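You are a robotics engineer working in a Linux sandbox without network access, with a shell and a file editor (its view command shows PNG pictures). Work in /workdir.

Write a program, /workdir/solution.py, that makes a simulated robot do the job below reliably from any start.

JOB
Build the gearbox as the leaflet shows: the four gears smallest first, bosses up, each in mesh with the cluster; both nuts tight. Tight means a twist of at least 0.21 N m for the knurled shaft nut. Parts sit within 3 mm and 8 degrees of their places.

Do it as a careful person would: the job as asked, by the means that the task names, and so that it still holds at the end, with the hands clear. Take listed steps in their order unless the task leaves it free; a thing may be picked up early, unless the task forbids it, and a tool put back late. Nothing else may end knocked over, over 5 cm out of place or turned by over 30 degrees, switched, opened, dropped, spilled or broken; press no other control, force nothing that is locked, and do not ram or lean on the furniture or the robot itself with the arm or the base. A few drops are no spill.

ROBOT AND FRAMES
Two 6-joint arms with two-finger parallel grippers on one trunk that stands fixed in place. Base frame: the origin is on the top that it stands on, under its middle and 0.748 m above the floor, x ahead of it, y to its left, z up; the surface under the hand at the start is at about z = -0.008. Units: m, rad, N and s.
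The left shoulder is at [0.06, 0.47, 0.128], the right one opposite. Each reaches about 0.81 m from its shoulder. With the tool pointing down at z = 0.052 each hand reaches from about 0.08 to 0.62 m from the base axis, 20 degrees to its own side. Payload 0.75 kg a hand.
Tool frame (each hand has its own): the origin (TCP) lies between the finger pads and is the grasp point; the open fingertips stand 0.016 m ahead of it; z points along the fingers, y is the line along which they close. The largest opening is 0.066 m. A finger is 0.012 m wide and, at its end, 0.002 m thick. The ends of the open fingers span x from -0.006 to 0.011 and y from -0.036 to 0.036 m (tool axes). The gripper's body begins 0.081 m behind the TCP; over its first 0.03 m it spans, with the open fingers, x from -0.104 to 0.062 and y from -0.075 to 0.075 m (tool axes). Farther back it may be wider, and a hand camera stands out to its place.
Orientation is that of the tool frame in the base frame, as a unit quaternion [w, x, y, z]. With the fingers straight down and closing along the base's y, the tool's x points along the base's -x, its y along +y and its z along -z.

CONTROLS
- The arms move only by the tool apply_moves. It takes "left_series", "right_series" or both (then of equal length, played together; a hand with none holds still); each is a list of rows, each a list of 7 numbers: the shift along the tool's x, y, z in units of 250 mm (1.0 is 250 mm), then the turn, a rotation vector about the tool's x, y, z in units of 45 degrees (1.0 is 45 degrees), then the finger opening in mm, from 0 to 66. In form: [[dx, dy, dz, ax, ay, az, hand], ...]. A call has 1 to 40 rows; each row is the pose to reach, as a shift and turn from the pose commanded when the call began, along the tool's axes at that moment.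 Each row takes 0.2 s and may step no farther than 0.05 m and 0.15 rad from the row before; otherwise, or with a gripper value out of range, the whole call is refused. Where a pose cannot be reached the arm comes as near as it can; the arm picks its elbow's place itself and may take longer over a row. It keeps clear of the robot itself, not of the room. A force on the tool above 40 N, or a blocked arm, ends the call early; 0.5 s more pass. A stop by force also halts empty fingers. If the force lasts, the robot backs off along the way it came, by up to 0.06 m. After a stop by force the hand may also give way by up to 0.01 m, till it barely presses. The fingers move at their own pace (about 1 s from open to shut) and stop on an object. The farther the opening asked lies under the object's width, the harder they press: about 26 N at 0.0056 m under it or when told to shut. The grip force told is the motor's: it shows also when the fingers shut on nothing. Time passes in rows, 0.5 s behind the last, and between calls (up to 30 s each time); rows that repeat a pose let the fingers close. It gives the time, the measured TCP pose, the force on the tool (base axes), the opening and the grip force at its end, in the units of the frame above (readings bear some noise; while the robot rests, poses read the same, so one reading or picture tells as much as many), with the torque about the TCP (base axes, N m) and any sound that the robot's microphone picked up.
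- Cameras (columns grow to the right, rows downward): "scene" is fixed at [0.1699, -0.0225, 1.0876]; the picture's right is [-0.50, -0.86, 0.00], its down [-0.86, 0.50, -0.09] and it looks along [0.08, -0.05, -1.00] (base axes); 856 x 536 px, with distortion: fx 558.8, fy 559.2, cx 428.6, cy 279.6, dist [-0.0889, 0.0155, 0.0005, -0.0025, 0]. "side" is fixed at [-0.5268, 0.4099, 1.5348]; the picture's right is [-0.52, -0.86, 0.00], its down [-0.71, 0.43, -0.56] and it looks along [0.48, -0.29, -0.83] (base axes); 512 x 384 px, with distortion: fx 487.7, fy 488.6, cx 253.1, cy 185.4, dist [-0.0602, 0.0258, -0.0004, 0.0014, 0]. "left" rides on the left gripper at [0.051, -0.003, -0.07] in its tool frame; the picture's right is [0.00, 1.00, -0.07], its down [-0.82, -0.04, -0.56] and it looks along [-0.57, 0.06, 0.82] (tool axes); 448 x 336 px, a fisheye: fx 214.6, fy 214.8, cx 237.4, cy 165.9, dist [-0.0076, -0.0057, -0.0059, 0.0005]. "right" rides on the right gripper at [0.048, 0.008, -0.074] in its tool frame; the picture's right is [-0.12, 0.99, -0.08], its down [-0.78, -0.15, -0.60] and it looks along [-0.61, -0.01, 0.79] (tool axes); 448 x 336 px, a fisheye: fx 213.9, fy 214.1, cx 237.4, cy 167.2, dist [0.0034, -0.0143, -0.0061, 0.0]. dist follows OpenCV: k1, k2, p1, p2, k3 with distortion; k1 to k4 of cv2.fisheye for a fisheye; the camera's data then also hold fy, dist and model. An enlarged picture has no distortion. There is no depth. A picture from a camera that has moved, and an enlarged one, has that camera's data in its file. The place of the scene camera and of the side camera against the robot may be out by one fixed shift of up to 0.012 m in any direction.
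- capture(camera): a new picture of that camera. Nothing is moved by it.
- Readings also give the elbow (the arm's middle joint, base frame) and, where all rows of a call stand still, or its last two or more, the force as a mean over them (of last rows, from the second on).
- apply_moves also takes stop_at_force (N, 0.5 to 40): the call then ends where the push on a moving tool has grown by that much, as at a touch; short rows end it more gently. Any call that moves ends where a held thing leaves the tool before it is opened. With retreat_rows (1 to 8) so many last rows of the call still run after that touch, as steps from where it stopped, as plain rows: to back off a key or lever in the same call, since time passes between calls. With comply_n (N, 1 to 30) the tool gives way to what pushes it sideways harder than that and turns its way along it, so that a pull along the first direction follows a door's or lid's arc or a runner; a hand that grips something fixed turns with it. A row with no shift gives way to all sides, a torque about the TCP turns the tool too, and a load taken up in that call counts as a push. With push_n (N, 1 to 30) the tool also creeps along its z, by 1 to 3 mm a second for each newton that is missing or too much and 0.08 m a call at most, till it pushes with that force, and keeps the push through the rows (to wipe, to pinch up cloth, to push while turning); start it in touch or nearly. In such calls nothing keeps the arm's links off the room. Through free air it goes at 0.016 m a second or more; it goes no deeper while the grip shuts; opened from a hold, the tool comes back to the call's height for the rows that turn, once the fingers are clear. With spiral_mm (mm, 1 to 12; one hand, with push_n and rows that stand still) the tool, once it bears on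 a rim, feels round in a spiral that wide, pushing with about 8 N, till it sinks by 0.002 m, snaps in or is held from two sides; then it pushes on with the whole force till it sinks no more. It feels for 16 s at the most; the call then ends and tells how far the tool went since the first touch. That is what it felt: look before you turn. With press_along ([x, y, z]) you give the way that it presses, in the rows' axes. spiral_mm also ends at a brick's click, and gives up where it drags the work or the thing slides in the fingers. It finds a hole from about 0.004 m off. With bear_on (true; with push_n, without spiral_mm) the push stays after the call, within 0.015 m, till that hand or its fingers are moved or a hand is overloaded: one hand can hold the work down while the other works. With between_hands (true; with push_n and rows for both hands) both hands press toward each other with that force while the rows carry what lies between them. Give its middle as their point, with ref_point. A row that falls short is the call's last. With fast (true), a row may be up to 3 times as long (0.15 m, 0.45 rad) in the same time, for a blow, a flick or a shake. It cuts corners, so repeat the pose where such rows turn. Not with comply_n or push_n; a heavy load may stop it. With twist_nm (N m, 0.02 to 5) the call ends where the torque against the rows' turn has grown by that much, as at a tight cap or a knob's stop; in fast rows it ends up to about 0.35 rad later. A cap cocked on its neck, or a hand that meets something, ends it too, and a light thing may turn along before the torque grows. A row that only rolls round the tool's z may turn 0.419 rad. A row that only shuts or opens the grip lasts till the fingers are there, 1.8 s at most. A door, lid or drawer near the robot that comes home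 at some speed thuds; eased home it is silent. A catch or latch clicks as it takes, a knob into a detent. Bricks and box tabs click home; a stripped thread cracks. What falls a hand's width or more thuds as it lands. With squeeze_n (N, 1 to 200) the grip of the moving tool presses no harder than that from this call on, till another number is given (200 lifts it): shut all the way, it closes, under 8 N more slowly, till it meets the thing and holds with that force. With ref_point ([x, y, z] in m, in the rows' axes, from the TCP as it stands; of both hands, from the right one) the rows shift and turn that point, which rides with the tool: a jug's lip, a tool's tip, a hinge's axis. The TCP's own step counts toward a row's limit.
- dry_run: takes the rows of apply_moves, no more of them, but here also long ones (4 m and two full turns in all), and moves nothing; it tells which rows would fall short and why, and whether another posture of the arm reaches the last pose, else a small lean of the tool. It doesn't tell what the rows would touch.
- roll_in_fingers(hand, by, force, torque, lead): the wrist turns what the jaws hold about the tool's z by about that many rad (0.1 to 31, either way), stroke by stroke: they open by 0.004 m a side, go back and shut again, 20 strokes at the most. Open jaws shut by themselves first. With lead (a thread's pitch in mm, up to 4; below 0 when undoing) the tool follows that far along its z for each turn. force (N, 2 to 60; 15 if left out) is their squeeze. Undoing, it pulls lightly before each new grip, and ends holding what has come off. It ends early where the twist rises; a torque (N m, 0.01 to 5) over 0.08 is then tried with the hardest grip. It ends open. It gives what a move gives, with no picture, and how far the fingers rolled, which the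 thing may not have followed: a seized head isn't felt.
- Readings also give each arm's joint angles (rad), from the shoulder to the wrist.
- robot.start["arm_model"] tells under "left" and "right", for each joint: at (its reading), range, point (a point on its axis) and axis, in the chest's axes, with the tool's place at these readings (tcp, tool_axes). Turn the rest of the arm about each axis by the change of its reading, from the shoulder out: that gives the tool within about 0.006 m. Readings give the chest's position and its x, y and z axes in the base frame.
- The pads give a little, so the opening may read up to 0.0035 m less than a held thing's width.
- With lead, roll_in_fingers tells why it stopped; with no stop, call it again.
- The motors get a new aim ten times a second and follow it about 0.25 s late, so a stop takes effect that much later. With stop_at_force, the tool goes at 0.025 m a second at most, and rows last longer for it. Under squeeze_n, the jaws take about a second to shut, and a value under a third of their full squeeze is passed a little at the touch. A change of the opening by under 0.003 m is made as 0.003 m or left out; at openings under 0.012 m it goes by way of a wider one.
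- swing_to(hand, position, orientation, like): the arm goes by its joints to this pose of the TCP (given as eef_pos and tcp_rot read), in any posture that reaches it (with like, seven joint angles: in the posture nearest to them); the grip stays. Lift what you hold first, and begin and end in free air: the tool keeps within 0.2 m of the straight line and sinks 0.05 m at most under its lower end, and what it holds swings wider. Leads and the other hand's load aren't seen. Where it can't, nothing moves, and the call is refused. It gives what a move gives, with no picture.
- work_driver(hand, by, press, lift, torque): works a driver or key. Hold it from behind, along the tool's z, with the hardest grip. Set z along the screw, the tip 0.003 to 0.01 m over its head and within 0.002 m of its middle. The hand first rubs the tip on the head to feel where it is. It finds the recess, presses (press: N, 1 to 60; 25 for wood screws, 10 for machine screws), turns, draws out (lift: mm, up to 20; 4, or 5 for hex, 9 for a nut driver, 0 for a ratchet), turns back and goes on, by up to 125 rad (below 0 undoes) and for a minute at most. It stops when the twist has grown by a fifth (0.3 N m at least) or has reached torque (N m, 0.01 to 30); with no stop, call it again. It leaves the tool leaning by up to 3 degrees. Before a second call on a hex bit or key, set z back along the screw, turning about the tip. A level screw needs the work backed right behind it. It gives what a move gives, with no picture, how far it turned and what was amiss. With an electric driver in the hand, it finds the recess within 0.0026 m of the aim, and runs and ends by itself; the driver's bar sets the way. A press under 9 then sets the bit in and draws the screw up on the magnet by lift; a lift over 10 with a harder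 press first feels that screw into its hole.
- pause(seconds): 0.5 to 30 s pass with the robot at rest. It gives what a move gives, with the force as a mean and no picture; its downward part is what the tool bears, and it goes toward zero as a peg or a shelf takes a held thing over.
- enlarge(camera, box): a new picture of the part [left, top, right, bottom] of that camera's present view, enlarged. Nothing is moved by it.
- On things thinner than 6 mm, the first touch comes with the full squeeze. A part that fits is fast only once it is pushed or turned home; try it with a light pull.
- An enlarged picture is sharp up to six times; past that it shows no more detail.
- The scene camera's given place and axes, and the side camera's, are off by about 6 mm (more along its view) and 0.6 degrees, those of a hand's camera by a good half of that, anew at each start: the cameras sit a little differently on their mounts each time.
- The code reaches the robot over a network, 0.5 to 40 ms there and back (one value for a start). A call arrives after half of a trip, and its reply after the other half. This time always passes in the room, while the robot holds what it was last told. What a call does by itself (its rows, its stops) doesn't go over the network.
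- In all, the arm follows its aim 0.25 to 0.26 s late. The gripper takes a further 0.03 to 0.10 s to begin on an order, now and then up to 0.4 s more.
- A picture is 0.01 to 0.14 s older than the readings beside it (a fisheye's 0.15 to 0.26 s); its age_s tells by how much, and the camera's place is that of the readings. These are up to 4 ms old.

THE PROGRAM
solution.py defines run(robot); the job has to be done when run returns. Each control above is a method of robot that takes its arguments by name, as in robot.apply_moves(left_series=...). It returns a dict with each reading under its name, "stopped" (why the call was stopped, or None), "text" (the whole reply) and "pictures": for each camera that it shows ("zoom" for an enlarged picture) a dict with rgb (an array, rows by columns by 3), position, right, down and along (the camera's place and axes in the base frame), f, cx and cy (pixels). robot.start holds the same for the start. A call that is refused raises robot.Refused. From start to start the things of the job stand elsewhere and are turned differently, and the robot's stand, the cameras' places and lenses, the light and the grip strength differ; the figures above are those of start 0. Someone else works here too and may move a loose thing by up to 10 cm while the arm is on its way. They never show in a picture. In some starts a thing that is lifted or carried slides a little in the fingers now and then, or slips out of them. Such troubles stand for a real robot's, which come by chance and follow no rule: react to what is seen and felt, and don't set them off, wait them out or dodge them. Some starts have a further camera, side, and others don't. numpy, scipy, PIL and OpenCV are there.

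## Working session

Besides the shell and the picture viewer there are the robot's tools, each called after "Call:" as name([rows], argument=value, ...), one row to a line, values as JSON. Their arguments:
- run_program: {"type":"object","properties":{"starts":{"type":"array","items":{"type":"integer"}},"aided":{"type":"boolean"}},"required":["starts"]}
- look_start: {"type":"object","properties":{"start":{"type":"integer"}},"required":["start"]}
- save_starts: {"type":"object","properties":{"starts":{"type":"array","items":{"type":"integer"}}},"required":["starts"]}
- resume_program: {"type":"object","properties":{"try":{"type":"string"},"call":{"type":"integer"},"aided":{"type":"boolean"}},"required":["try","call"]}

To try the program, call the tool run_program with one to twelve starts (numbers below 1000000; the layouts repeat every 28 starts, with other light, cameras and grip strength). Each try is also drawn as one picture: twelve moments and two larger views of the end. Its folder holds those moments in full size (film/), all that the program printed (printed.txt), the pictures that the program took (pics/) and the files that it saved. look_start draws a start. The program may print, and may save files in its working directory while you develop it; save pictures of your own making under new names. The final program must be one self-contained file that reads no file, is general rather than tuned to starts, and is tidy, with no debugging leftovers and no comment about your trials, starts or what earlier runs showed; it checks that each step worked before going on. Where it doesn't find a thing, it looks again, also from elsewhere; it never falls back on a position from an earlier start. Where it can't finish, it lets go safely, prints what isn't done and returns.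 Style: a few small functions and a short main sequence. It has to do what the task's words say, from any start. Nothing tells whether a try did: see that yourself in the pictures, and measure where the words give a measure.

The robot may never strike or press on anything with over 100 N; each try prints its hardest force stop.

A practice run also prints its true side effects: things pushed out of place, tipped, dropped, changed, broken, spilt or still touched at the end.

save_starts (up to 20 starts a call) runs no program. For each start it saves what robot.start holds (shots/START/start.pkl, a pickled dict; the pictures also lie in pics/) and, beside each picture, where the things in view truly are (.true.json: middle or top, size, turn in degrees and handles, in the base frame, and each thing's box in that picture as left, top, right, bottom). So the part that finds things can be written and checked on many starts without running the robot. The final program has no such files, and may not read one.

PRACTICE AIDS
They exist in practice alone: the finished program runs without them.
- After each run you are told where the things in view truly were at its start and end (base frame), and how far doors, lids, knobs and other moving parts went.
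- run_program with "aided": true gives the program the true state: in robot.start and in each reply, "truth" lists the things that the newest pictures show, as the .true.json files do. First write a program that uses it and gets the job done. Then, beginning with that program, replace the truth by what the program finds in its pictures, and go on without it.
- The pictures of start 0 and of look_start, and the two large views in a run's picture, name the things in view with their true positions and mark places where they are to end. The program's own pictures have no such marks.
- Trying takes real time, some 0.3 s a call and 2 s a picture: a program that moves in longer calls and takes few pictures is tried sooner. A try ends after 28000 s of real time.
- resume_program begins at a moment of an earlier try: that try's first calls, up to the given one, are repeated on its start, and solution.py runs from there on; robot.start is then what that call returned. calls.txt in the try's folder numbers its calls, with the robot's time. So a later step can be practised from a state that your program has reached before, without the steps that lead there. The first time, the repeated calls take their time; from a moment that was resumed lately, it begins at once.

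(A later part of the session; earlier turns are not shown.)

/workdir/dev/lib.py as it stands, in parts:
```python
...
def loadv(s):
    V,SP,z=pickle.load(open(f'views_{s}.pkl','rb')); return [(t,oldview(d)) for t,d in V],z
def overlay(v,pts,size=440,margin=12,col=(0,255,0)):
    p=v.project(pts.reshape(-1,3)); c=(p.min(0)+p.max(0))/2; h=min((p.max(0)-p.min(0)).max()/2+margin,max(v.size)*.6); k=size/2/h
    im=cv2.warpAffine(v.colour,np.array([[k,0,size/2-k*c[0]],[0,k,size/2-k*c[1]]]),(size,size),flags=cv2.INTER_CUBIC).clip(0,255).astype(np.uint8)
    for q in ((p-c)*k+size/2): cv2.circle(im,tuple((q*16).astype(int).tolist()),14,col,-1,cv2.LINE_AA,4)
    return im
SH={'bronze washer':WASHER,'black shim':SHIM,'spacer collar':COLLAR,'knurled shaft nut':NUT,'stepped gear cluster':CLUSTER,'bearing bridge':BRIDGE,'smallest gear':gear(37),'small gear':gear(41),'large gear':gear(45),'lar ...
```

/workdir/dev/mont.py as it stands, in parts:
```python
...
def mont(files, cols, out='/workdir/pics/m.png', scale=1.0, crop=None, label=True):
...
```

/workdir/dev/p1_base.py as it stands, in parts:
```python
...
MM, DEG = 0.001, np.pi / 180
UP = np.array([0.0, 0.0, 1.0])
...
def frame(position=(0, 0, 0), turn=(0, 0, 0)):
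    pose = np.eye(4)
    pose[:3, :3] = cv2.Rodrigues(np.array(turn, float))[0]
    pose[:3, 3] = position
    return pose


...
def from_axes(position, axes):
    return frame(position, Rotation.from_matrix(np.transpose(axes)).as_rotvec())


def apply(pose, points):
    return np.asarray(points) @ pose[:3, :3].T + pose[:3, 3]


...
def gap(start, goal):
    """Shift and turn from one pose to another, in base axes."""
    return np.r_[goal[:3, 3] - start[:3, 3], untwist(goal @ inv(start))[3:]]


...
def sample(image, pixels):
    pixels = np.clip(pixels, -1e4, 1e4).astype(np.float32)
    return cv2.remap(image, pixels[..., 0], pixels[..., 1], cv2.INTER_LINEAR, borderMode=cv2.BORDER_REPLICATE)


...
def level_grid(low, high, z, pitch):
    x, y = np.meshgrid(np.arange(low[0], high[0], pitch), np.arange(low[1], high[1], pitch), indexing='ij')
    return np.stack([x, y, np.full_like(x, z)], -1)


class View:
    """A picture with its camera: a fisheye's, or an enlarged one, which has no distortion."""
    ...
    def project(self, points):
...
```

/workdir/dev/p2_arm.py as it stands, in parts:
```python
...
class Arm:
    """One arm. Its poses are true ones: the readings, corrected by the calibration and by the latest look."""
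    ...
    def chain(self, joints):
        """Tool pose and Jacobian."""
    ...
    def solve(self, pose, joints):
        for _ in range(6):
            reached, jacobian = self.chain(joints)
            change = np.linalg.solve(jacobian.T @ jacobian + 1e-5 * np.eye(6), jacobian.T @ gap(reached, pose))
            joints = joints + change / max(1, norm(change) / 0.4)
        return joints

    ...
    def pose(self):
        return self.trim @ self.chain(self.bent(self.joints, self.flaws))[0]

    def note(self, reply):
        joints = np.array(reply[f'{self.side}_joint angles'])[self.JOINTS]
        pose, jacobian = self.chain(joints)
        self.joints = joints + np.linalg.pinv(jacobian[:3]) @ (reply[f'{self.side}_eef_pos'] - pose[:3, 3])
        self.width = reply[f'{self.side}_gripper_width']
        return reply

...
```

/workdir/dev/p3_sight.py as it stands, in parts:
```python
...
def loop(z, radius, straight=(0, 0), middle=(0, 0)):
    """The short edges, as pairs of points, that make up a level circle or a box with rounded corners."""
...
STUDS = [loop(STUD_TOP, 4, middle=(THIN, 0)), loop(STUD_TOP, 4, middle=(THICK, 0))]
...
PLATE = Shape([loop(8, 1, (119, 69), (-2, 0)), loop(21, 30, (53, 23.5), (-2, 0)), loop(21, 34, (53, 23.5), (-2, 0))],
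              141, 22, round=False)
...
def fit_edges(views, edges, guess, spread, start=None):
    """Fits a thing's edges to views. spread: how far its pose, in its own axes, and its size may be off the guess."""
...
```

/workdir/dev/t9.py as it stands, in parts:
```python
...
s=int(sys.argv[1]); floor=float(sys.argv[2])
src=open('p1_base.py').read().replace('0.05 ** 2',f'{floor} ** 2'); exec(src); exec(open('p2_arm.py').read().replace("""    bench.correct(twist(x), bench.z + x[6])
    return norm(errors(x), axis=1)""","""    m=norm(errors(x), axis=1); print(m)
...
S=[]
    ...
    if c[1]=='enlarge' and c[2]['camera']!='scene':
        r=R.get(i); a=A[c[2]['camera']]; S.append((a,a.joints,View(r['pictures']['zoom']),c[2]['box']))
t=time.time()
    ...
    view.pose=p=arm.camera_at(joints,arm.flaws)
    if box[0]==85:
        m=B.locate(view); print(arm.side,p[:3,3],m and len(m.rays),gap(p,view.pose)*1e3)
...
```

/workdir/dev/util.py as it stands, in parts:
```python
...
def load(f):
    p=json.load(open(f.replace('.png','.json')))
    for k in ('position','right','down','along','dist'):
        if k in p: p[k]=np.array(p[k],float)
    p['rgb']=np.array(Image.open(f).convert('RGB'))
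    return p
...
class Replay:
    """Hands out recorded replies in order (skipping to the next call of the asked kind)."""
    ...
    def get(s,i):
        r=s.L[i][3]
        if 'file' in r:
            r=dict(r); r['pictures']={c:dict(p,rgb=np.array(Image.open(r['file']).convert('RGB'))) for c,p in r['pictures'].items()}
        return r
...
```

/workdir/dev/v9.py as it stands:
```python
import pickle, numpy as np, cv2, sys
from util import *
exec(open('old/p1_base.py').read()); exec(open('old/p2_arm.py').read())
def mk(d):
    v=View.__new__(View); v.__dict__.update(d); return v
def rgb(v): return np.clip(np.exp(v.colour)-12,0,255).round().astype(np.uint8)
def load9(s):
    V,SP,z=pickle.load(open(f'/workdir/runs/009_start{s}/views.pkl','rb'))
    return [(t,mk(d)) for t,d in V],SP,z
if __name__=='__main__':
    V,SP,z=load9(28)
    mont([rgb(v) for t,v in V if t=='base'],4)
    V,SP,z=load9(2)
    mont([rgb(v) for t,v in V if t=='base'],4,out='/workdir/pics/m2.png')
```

View /workdir/pics/m.png

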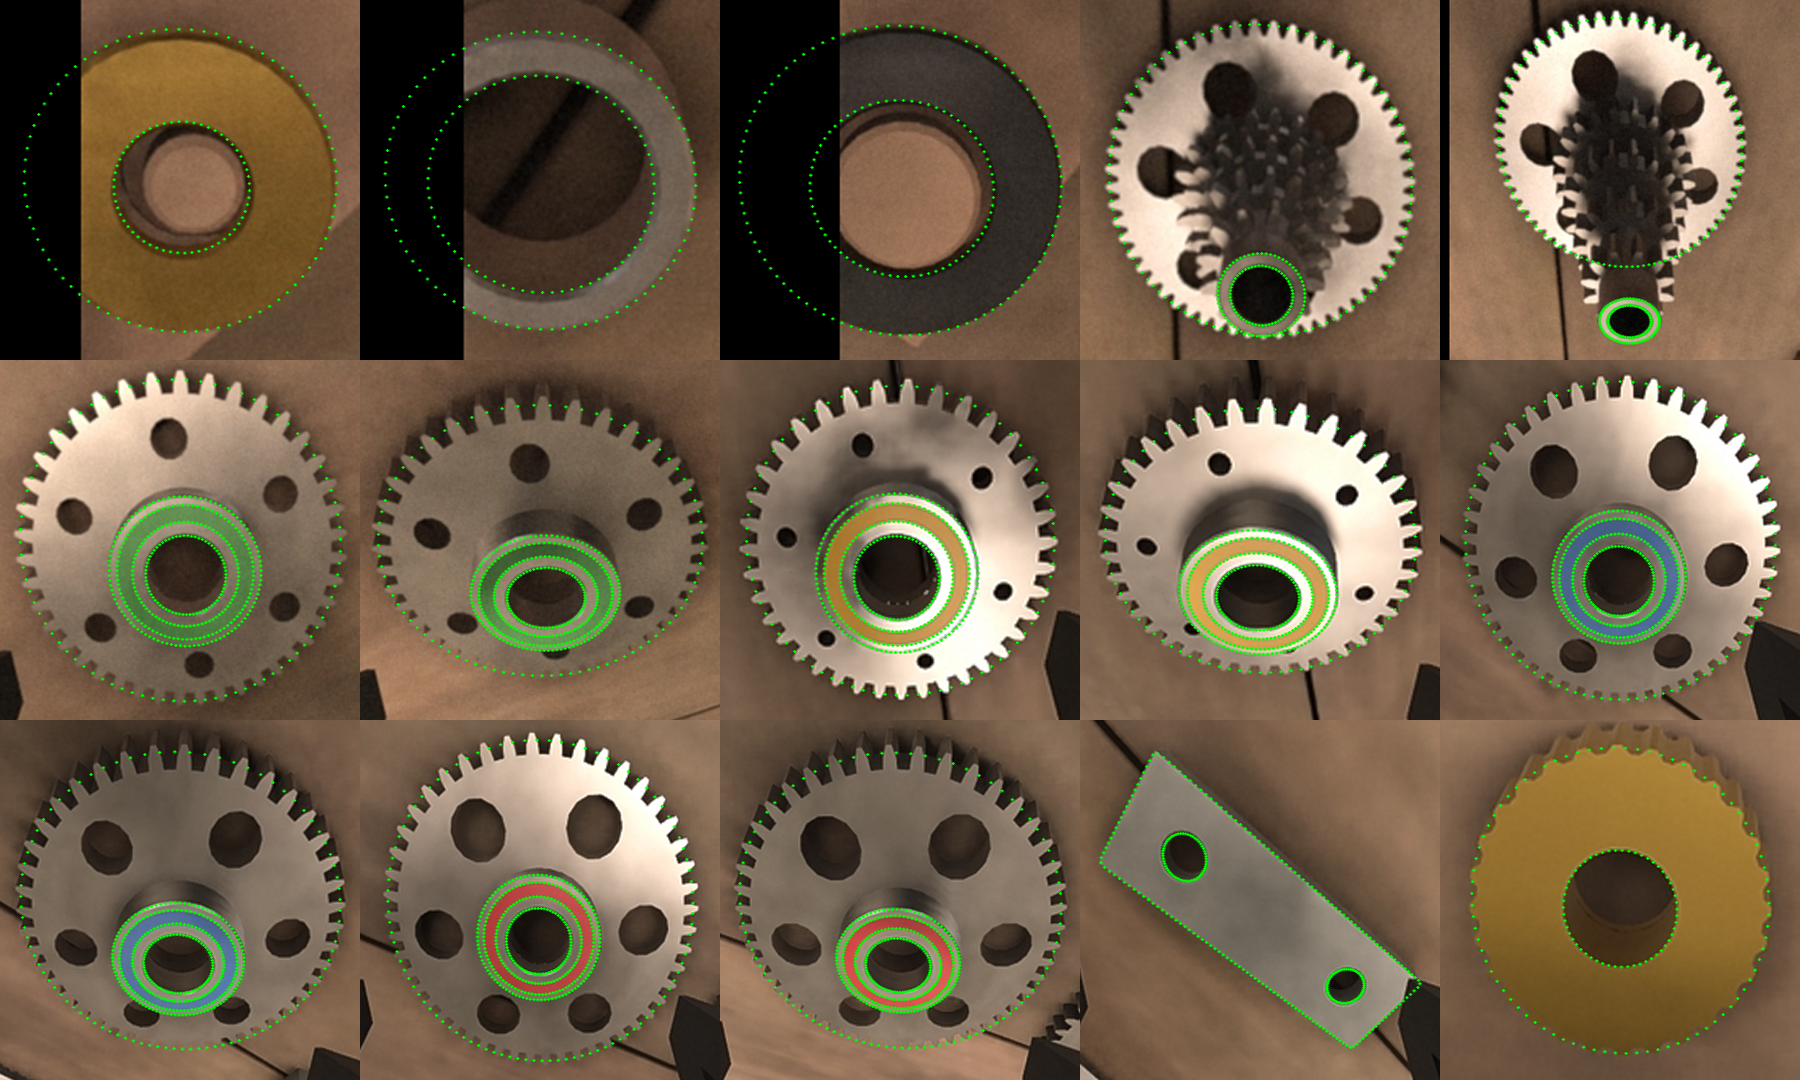

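View /workdir/pics/m2.png

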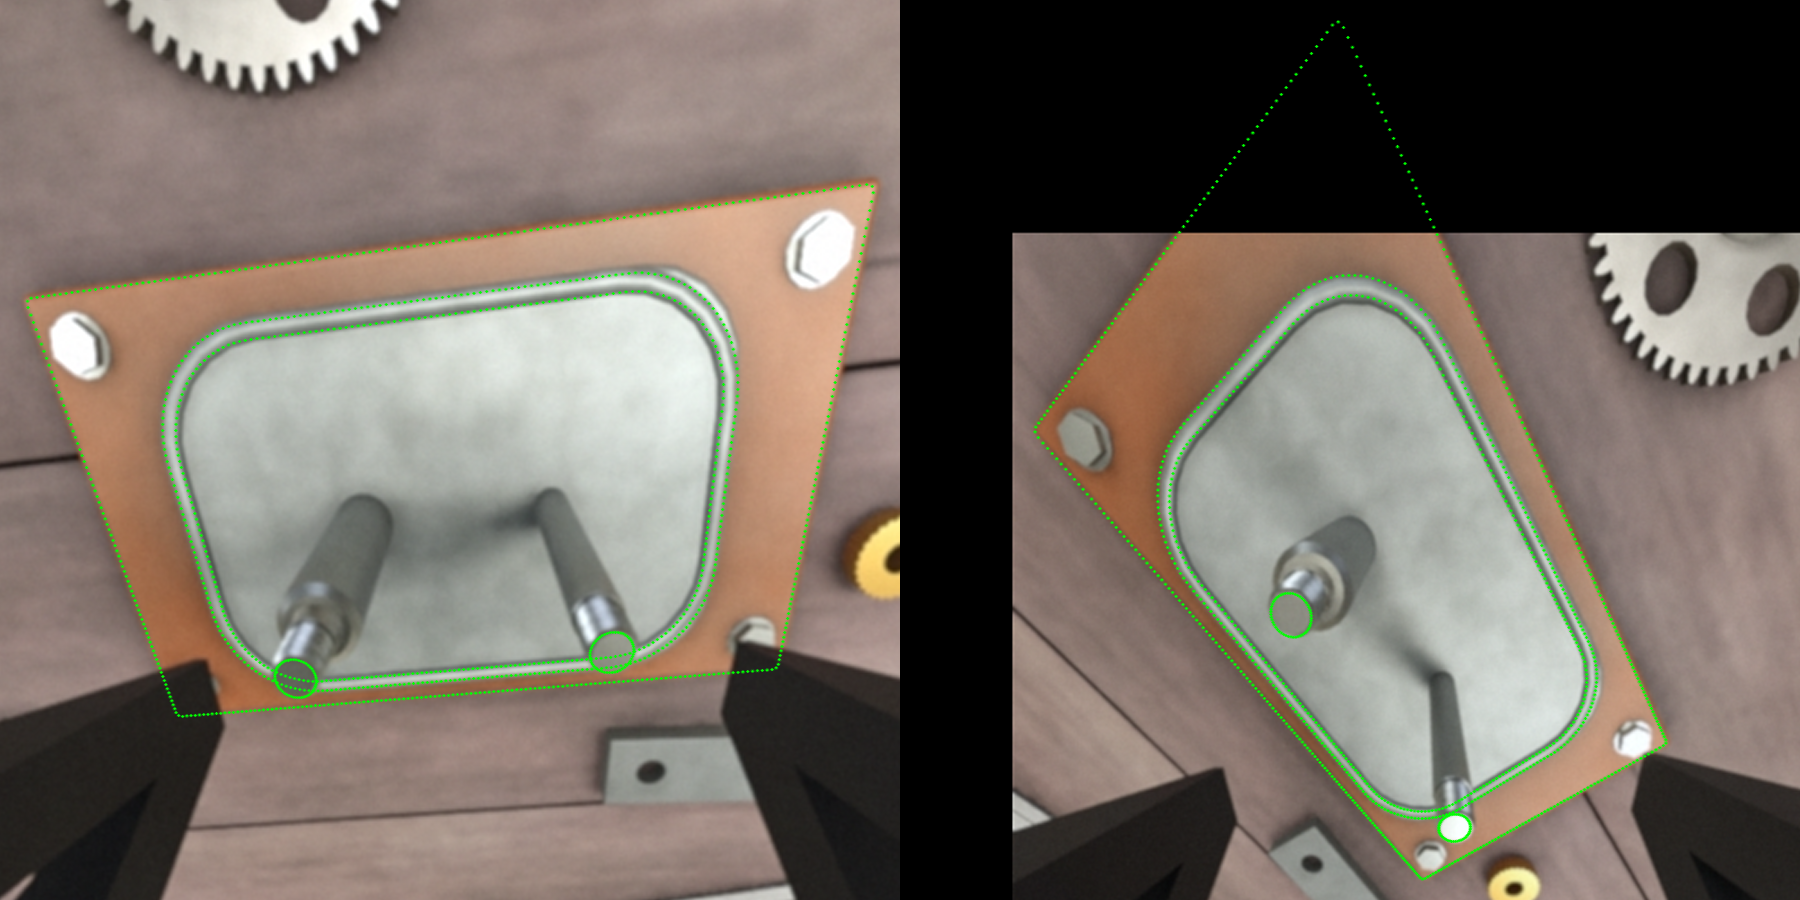

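```bash
cd /workdir/dev && ls
cat > t14.py <<'E'
from lib import *
rows=[]
for s,k in ((28,.99),(2,.933)):
    V,z=loadv(s); u=k*MM
    W=[v for t,v in V if t=='base'][1::2]; base=pickle.load(open(f'base_{s}.pkl','rb'))@frame(turn=UP*np.pi/2)
    p,f=fit_edges(W,np.concatenate(PLATE.loops[:1]+STUDS)*u,base,[2*MM,2*MM,3*MM,1*DEG,1*DEG,2*DEG,0]); print(gap(base,p)*1e3)
    g=apply(p,level_grid((-.1,-.065),(.1,.065),20.5*MM,.2*MM)*k)
    for v in W[:2]:
        im=sample(v.colour,v.project(g)).clip(0,255).astype(np.uint8).copy()
        for x in range(-100,100,10):
            for y in range(-60,70,10): cv2.circle(im,(int((y+65)*5),int((x+100)*5)),2 if x%50==0 and y%50==0 else 1,(0,0,255),-1)
        for q in loop(20,30,(53,23.5),(-2,0))[::3,0]: cv2.circle(im,(int((q[1]+65)*5),int((q[0]+100)*5)),1,(255,0,0),-1)
        rows.append(im)
mont([rows[1],rows[2],rows[3]],3,scale=.95)
E
python t14.py
```

```text
base_2.pkl
base_28.pkl
exp1.py
exp2.py
exp3.py
exp4.py
kin0.py
lib.py
meas.py
meas2.py
meas3.py
mont.py
o2.txt
old
p1_base.py
p2_arm.py
p3_sight.py
rec.py
reg0.py
reg_0.pkl
reg_2.pkl
reg_5.pkl
t1.py
t10.py
t11.py
t12.py
t13.py
t2.py
t3.py
t4.py
t5.py
t6.py
t7.py
t8.py
t9.py
util.py
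v9.py
views_2.pkl
views_28.pkl
[ 0.37 -0.12 -0.02 -0.9  -3.76 -1.27]
[ 0.75 -0.11 -0.72 -1.67 -1.53  4.54]
```

View /workdir/pics/m.png

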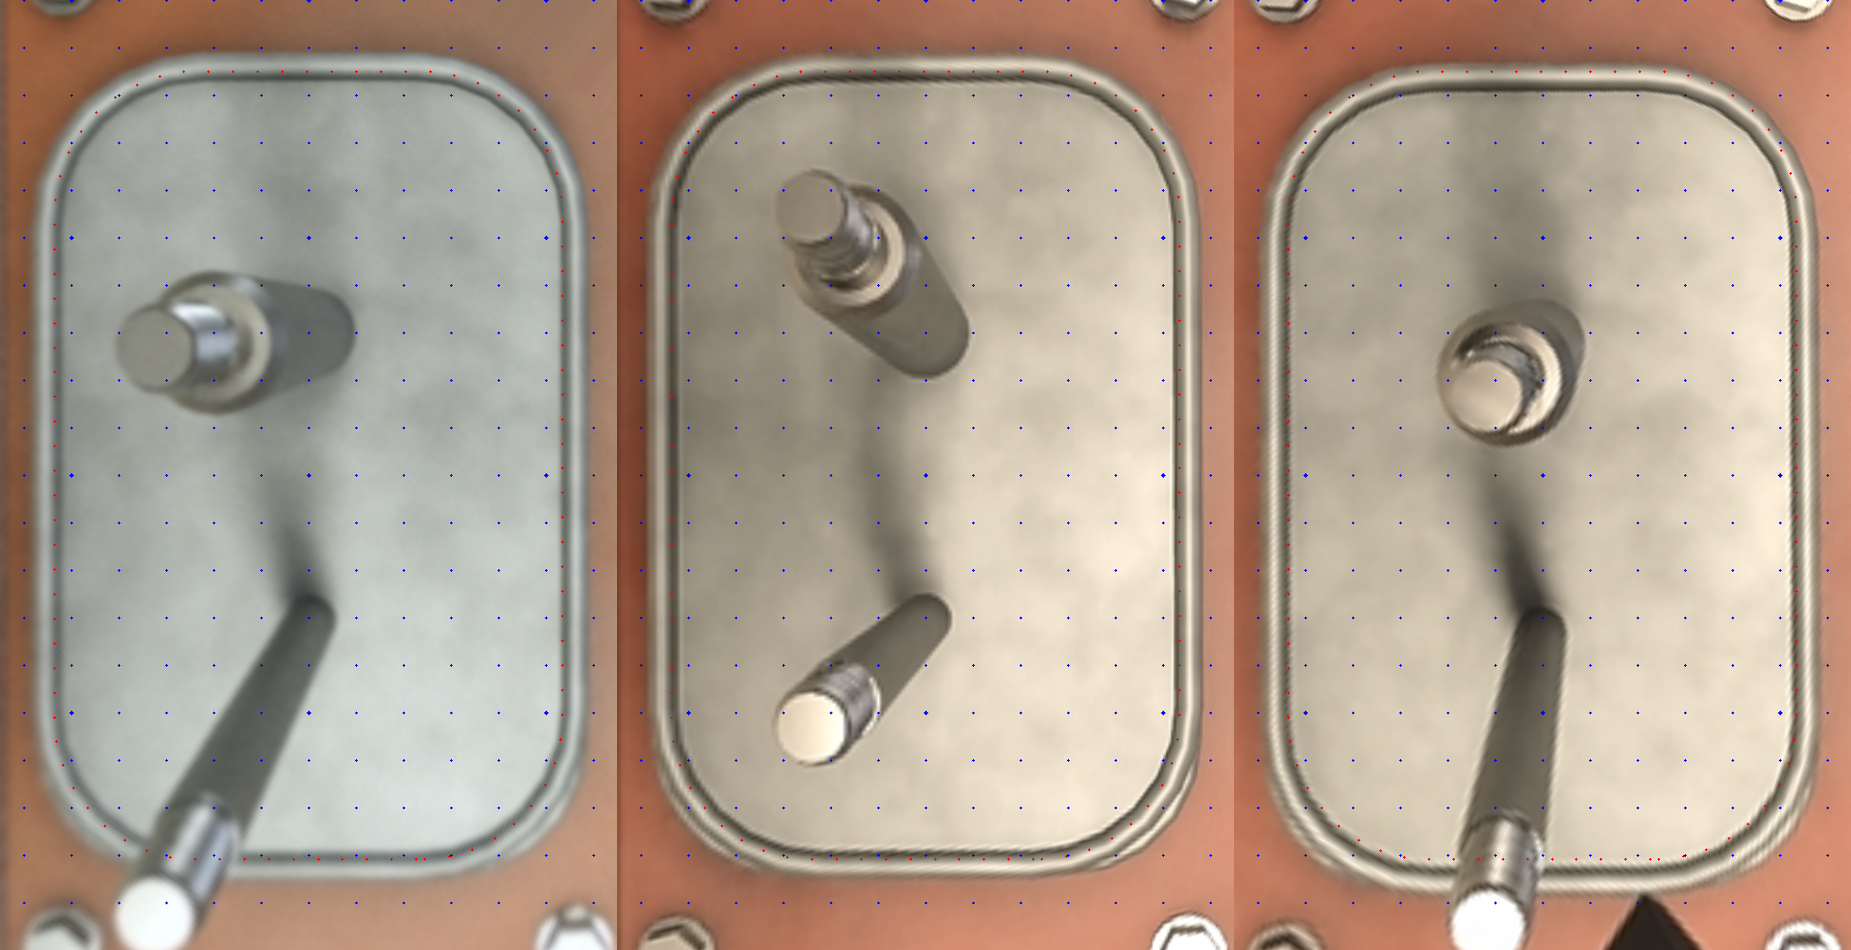

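```bash
cd /workdir/dev && cat > t15.py <<'E'
from v9 import *
np.set_printoptions(precision=1, suppress=True, linewidth=200)
R=Replay('/workdir/runs/009_start2'); a=Arm(R,'right',None); out=[]
for i,c in enumerate(R.L):
    if c[1]=='apply_moves': a.note(c[3])
    if c[1]=='enlarge' and c[2]['camera']=='right':
        p=c[3]['pictures']['zoom']; P=from_axes(p['position'],[p[k] for k in ('right','down','along')])
        out.append(f"{c[0]} {gap(a.chain(a.joints)[0]@a.bracket,P)*1e3} {p.get('age_s')}")
print('\n'.join(out[-14:]))
E
python t15.py
python - <<'E'
s=open('/workdir/dev/t9.py').read()
s=s.replace("S.append((a,a.joints,View(r['pictures']['zoom']),c[2]['box']))","v=View(r['pictures']['zoom']); S.append((a,a.solve(v.pose@inv(a.bracket),a.joints),v,c[2]['box']))").replace("open('p1_base.py')","open('old/p1_base.py')").replace("open('p2_arm.py')","open('old/p2_arm.py')").replace("if box[0]==85:","if box[0]==85 and p[2,3]>.21:")
open('/workdir/dev/t9.py','w').write(s)
E
python t9.py 28 0.2 > o1.txt & python t9.py 2 0.2 > o2.txt; wait; cat o1.txt o2.txt
```

```text
150 [-0.  -0.3  0.   0.7  0.4  0.4] 0.198
151 [-0.  -0.3  0.   0.6  0.5  0.4] 0.214
160 [-0.  -0.4 -0.1 -0.8 -1.3  0.1] 0.191
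161 [ 0.1 -0.4 -0.1 -1.  -1.4  0.2] 0.2
171 [ 0.1 -0.1 -0.4 -0.6  0.   0.3] 0.21
172 [ 0.1 -0.1 -0.4 -0.6  0.   0.3] 0.213
180 [-0.2 -0.1 -0.  -0.6 -0.9  0.6] 0.21
181 [-0.2 -0.1 -0.  -0.6 -0.9  0.7] 0.193
185 [ 0.   0.1 -0.1 -0.  -0.5  0.5] 0.195
186 [ 0.  -0.  -1.7 -6.2  2.7  0.6] 0.212
194 [ 0.2 -0.1 -0.2 -0.  -1.3  0.5] 0.204
195 [ 0.3 -0.1 -0.2 -0.2 -1.2  0.4] 0.215
199 [ 0.1  0.5 -0.2  0.8  0.7  1.1] 0.196
200 [ 0.5  0.4 -0.1  1.1  0.4  0.8] 0.217
{'scene': 699.7, 'right': 205.5, 'left': 202.1, 'side': 454.5}
[1.01 1.37 0.96 2.2  0.66 0.96 1.7  0.81 1.22 1.52 1.53 1.1  0.76 1.15]
[1.08 1.36 0.97 2.04 0.76 0.99 1.7  0.67 1.26 1.81 1.4  0.98 0.84 1.02]
[1.09 1.37 0.97 2.05 0.77 1.02 1.68 0.73 1.19 1.81 1.44 0.97 0.66 1.04]
-0.006270552332925454 46.69039344787598
[ 0.11 -0.03 -0.22  0.57 -0.66 -3.67  0.    0.14 -0.22  0.38  0.93  0.  ] [-0.32  5.08 -3.51 -1.79 -0.4   2.82]
[-0.21 -0.1   0.07  0.13  0.24  1.28  0.   -0.46  0.22  0.99  0.69 -0.  ] [ 3.28  1.01  5.8  -3.25 -4.15 -2.74]
right [ 0.25 -0.11  0.25] 274 [ 0.18  0.22  0.48  1.67 -0.71 -0.54]
right [ 0.27 -0.15  0.24] 409 [-0.01 -0.45  0.67  0.72 -1.66  0.33]
right [ 0.22 -0.1   0.22] 219 [-0.25  0.21 -0.77 -5.09  7.3  -2.48]
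right [ 0.3  -0.17  0.23] 248 [ 0.29  0.25  0.55 -0.89 -2.83  0.19]
{'scene': 720.9, 'right': 205.4, 'left': 230.5, 'side': 478.1}
[ 1.    4.89 39.65  2.69  1.07  1.81  1.94  0.88  0.89  1.48  1.46  3.84  1.83  1.68]
[0.7  7.08 9.47 2.36 0.95 1.53 0.76 0.91 0.99 1.49 1.54 3.84 1.81 1.87]
[1.01 1.16 1.42 1.44 0.86 1.47 1.51 0.91 0.85 1.46 1.48 3.78 1.74 1.87]
-0.007930684795674874 46.125288248062134
[-0.18 -0.18  0.08  0.16  2.27 -0.27  0.   -0.   -0.4   0.42  1.06  0.  ] [-0.3   1.5  -2.66  4.24 -1.05  0.16]
[-0.2  -0.13  0.16  1.21  1.42 -2.92  0.   -0.23  0.06  0.56  0.11  0.  ] [ 0.66  2.97 -1.4   0.63  4.91  0.8 ]
right [ 0.24 -0.01  0.25] 426 [ 0.35 -0.38 -0.03  0.11 -0.4  -2.92]
right [ 0.26 -0.05  0.25] 644 [ 0.1  -0.56  0.76  0.92 -2.73  0.81]
right [ 0.22 -0.    0.22] 333 [-0.49 -0.1  -0.17  0.59 -1.52 -0.69]
right [ 0.3  -0.09  0.23] 535 [-0.4  -0.08  0.13 -1.85 -0.18  1.83]
```

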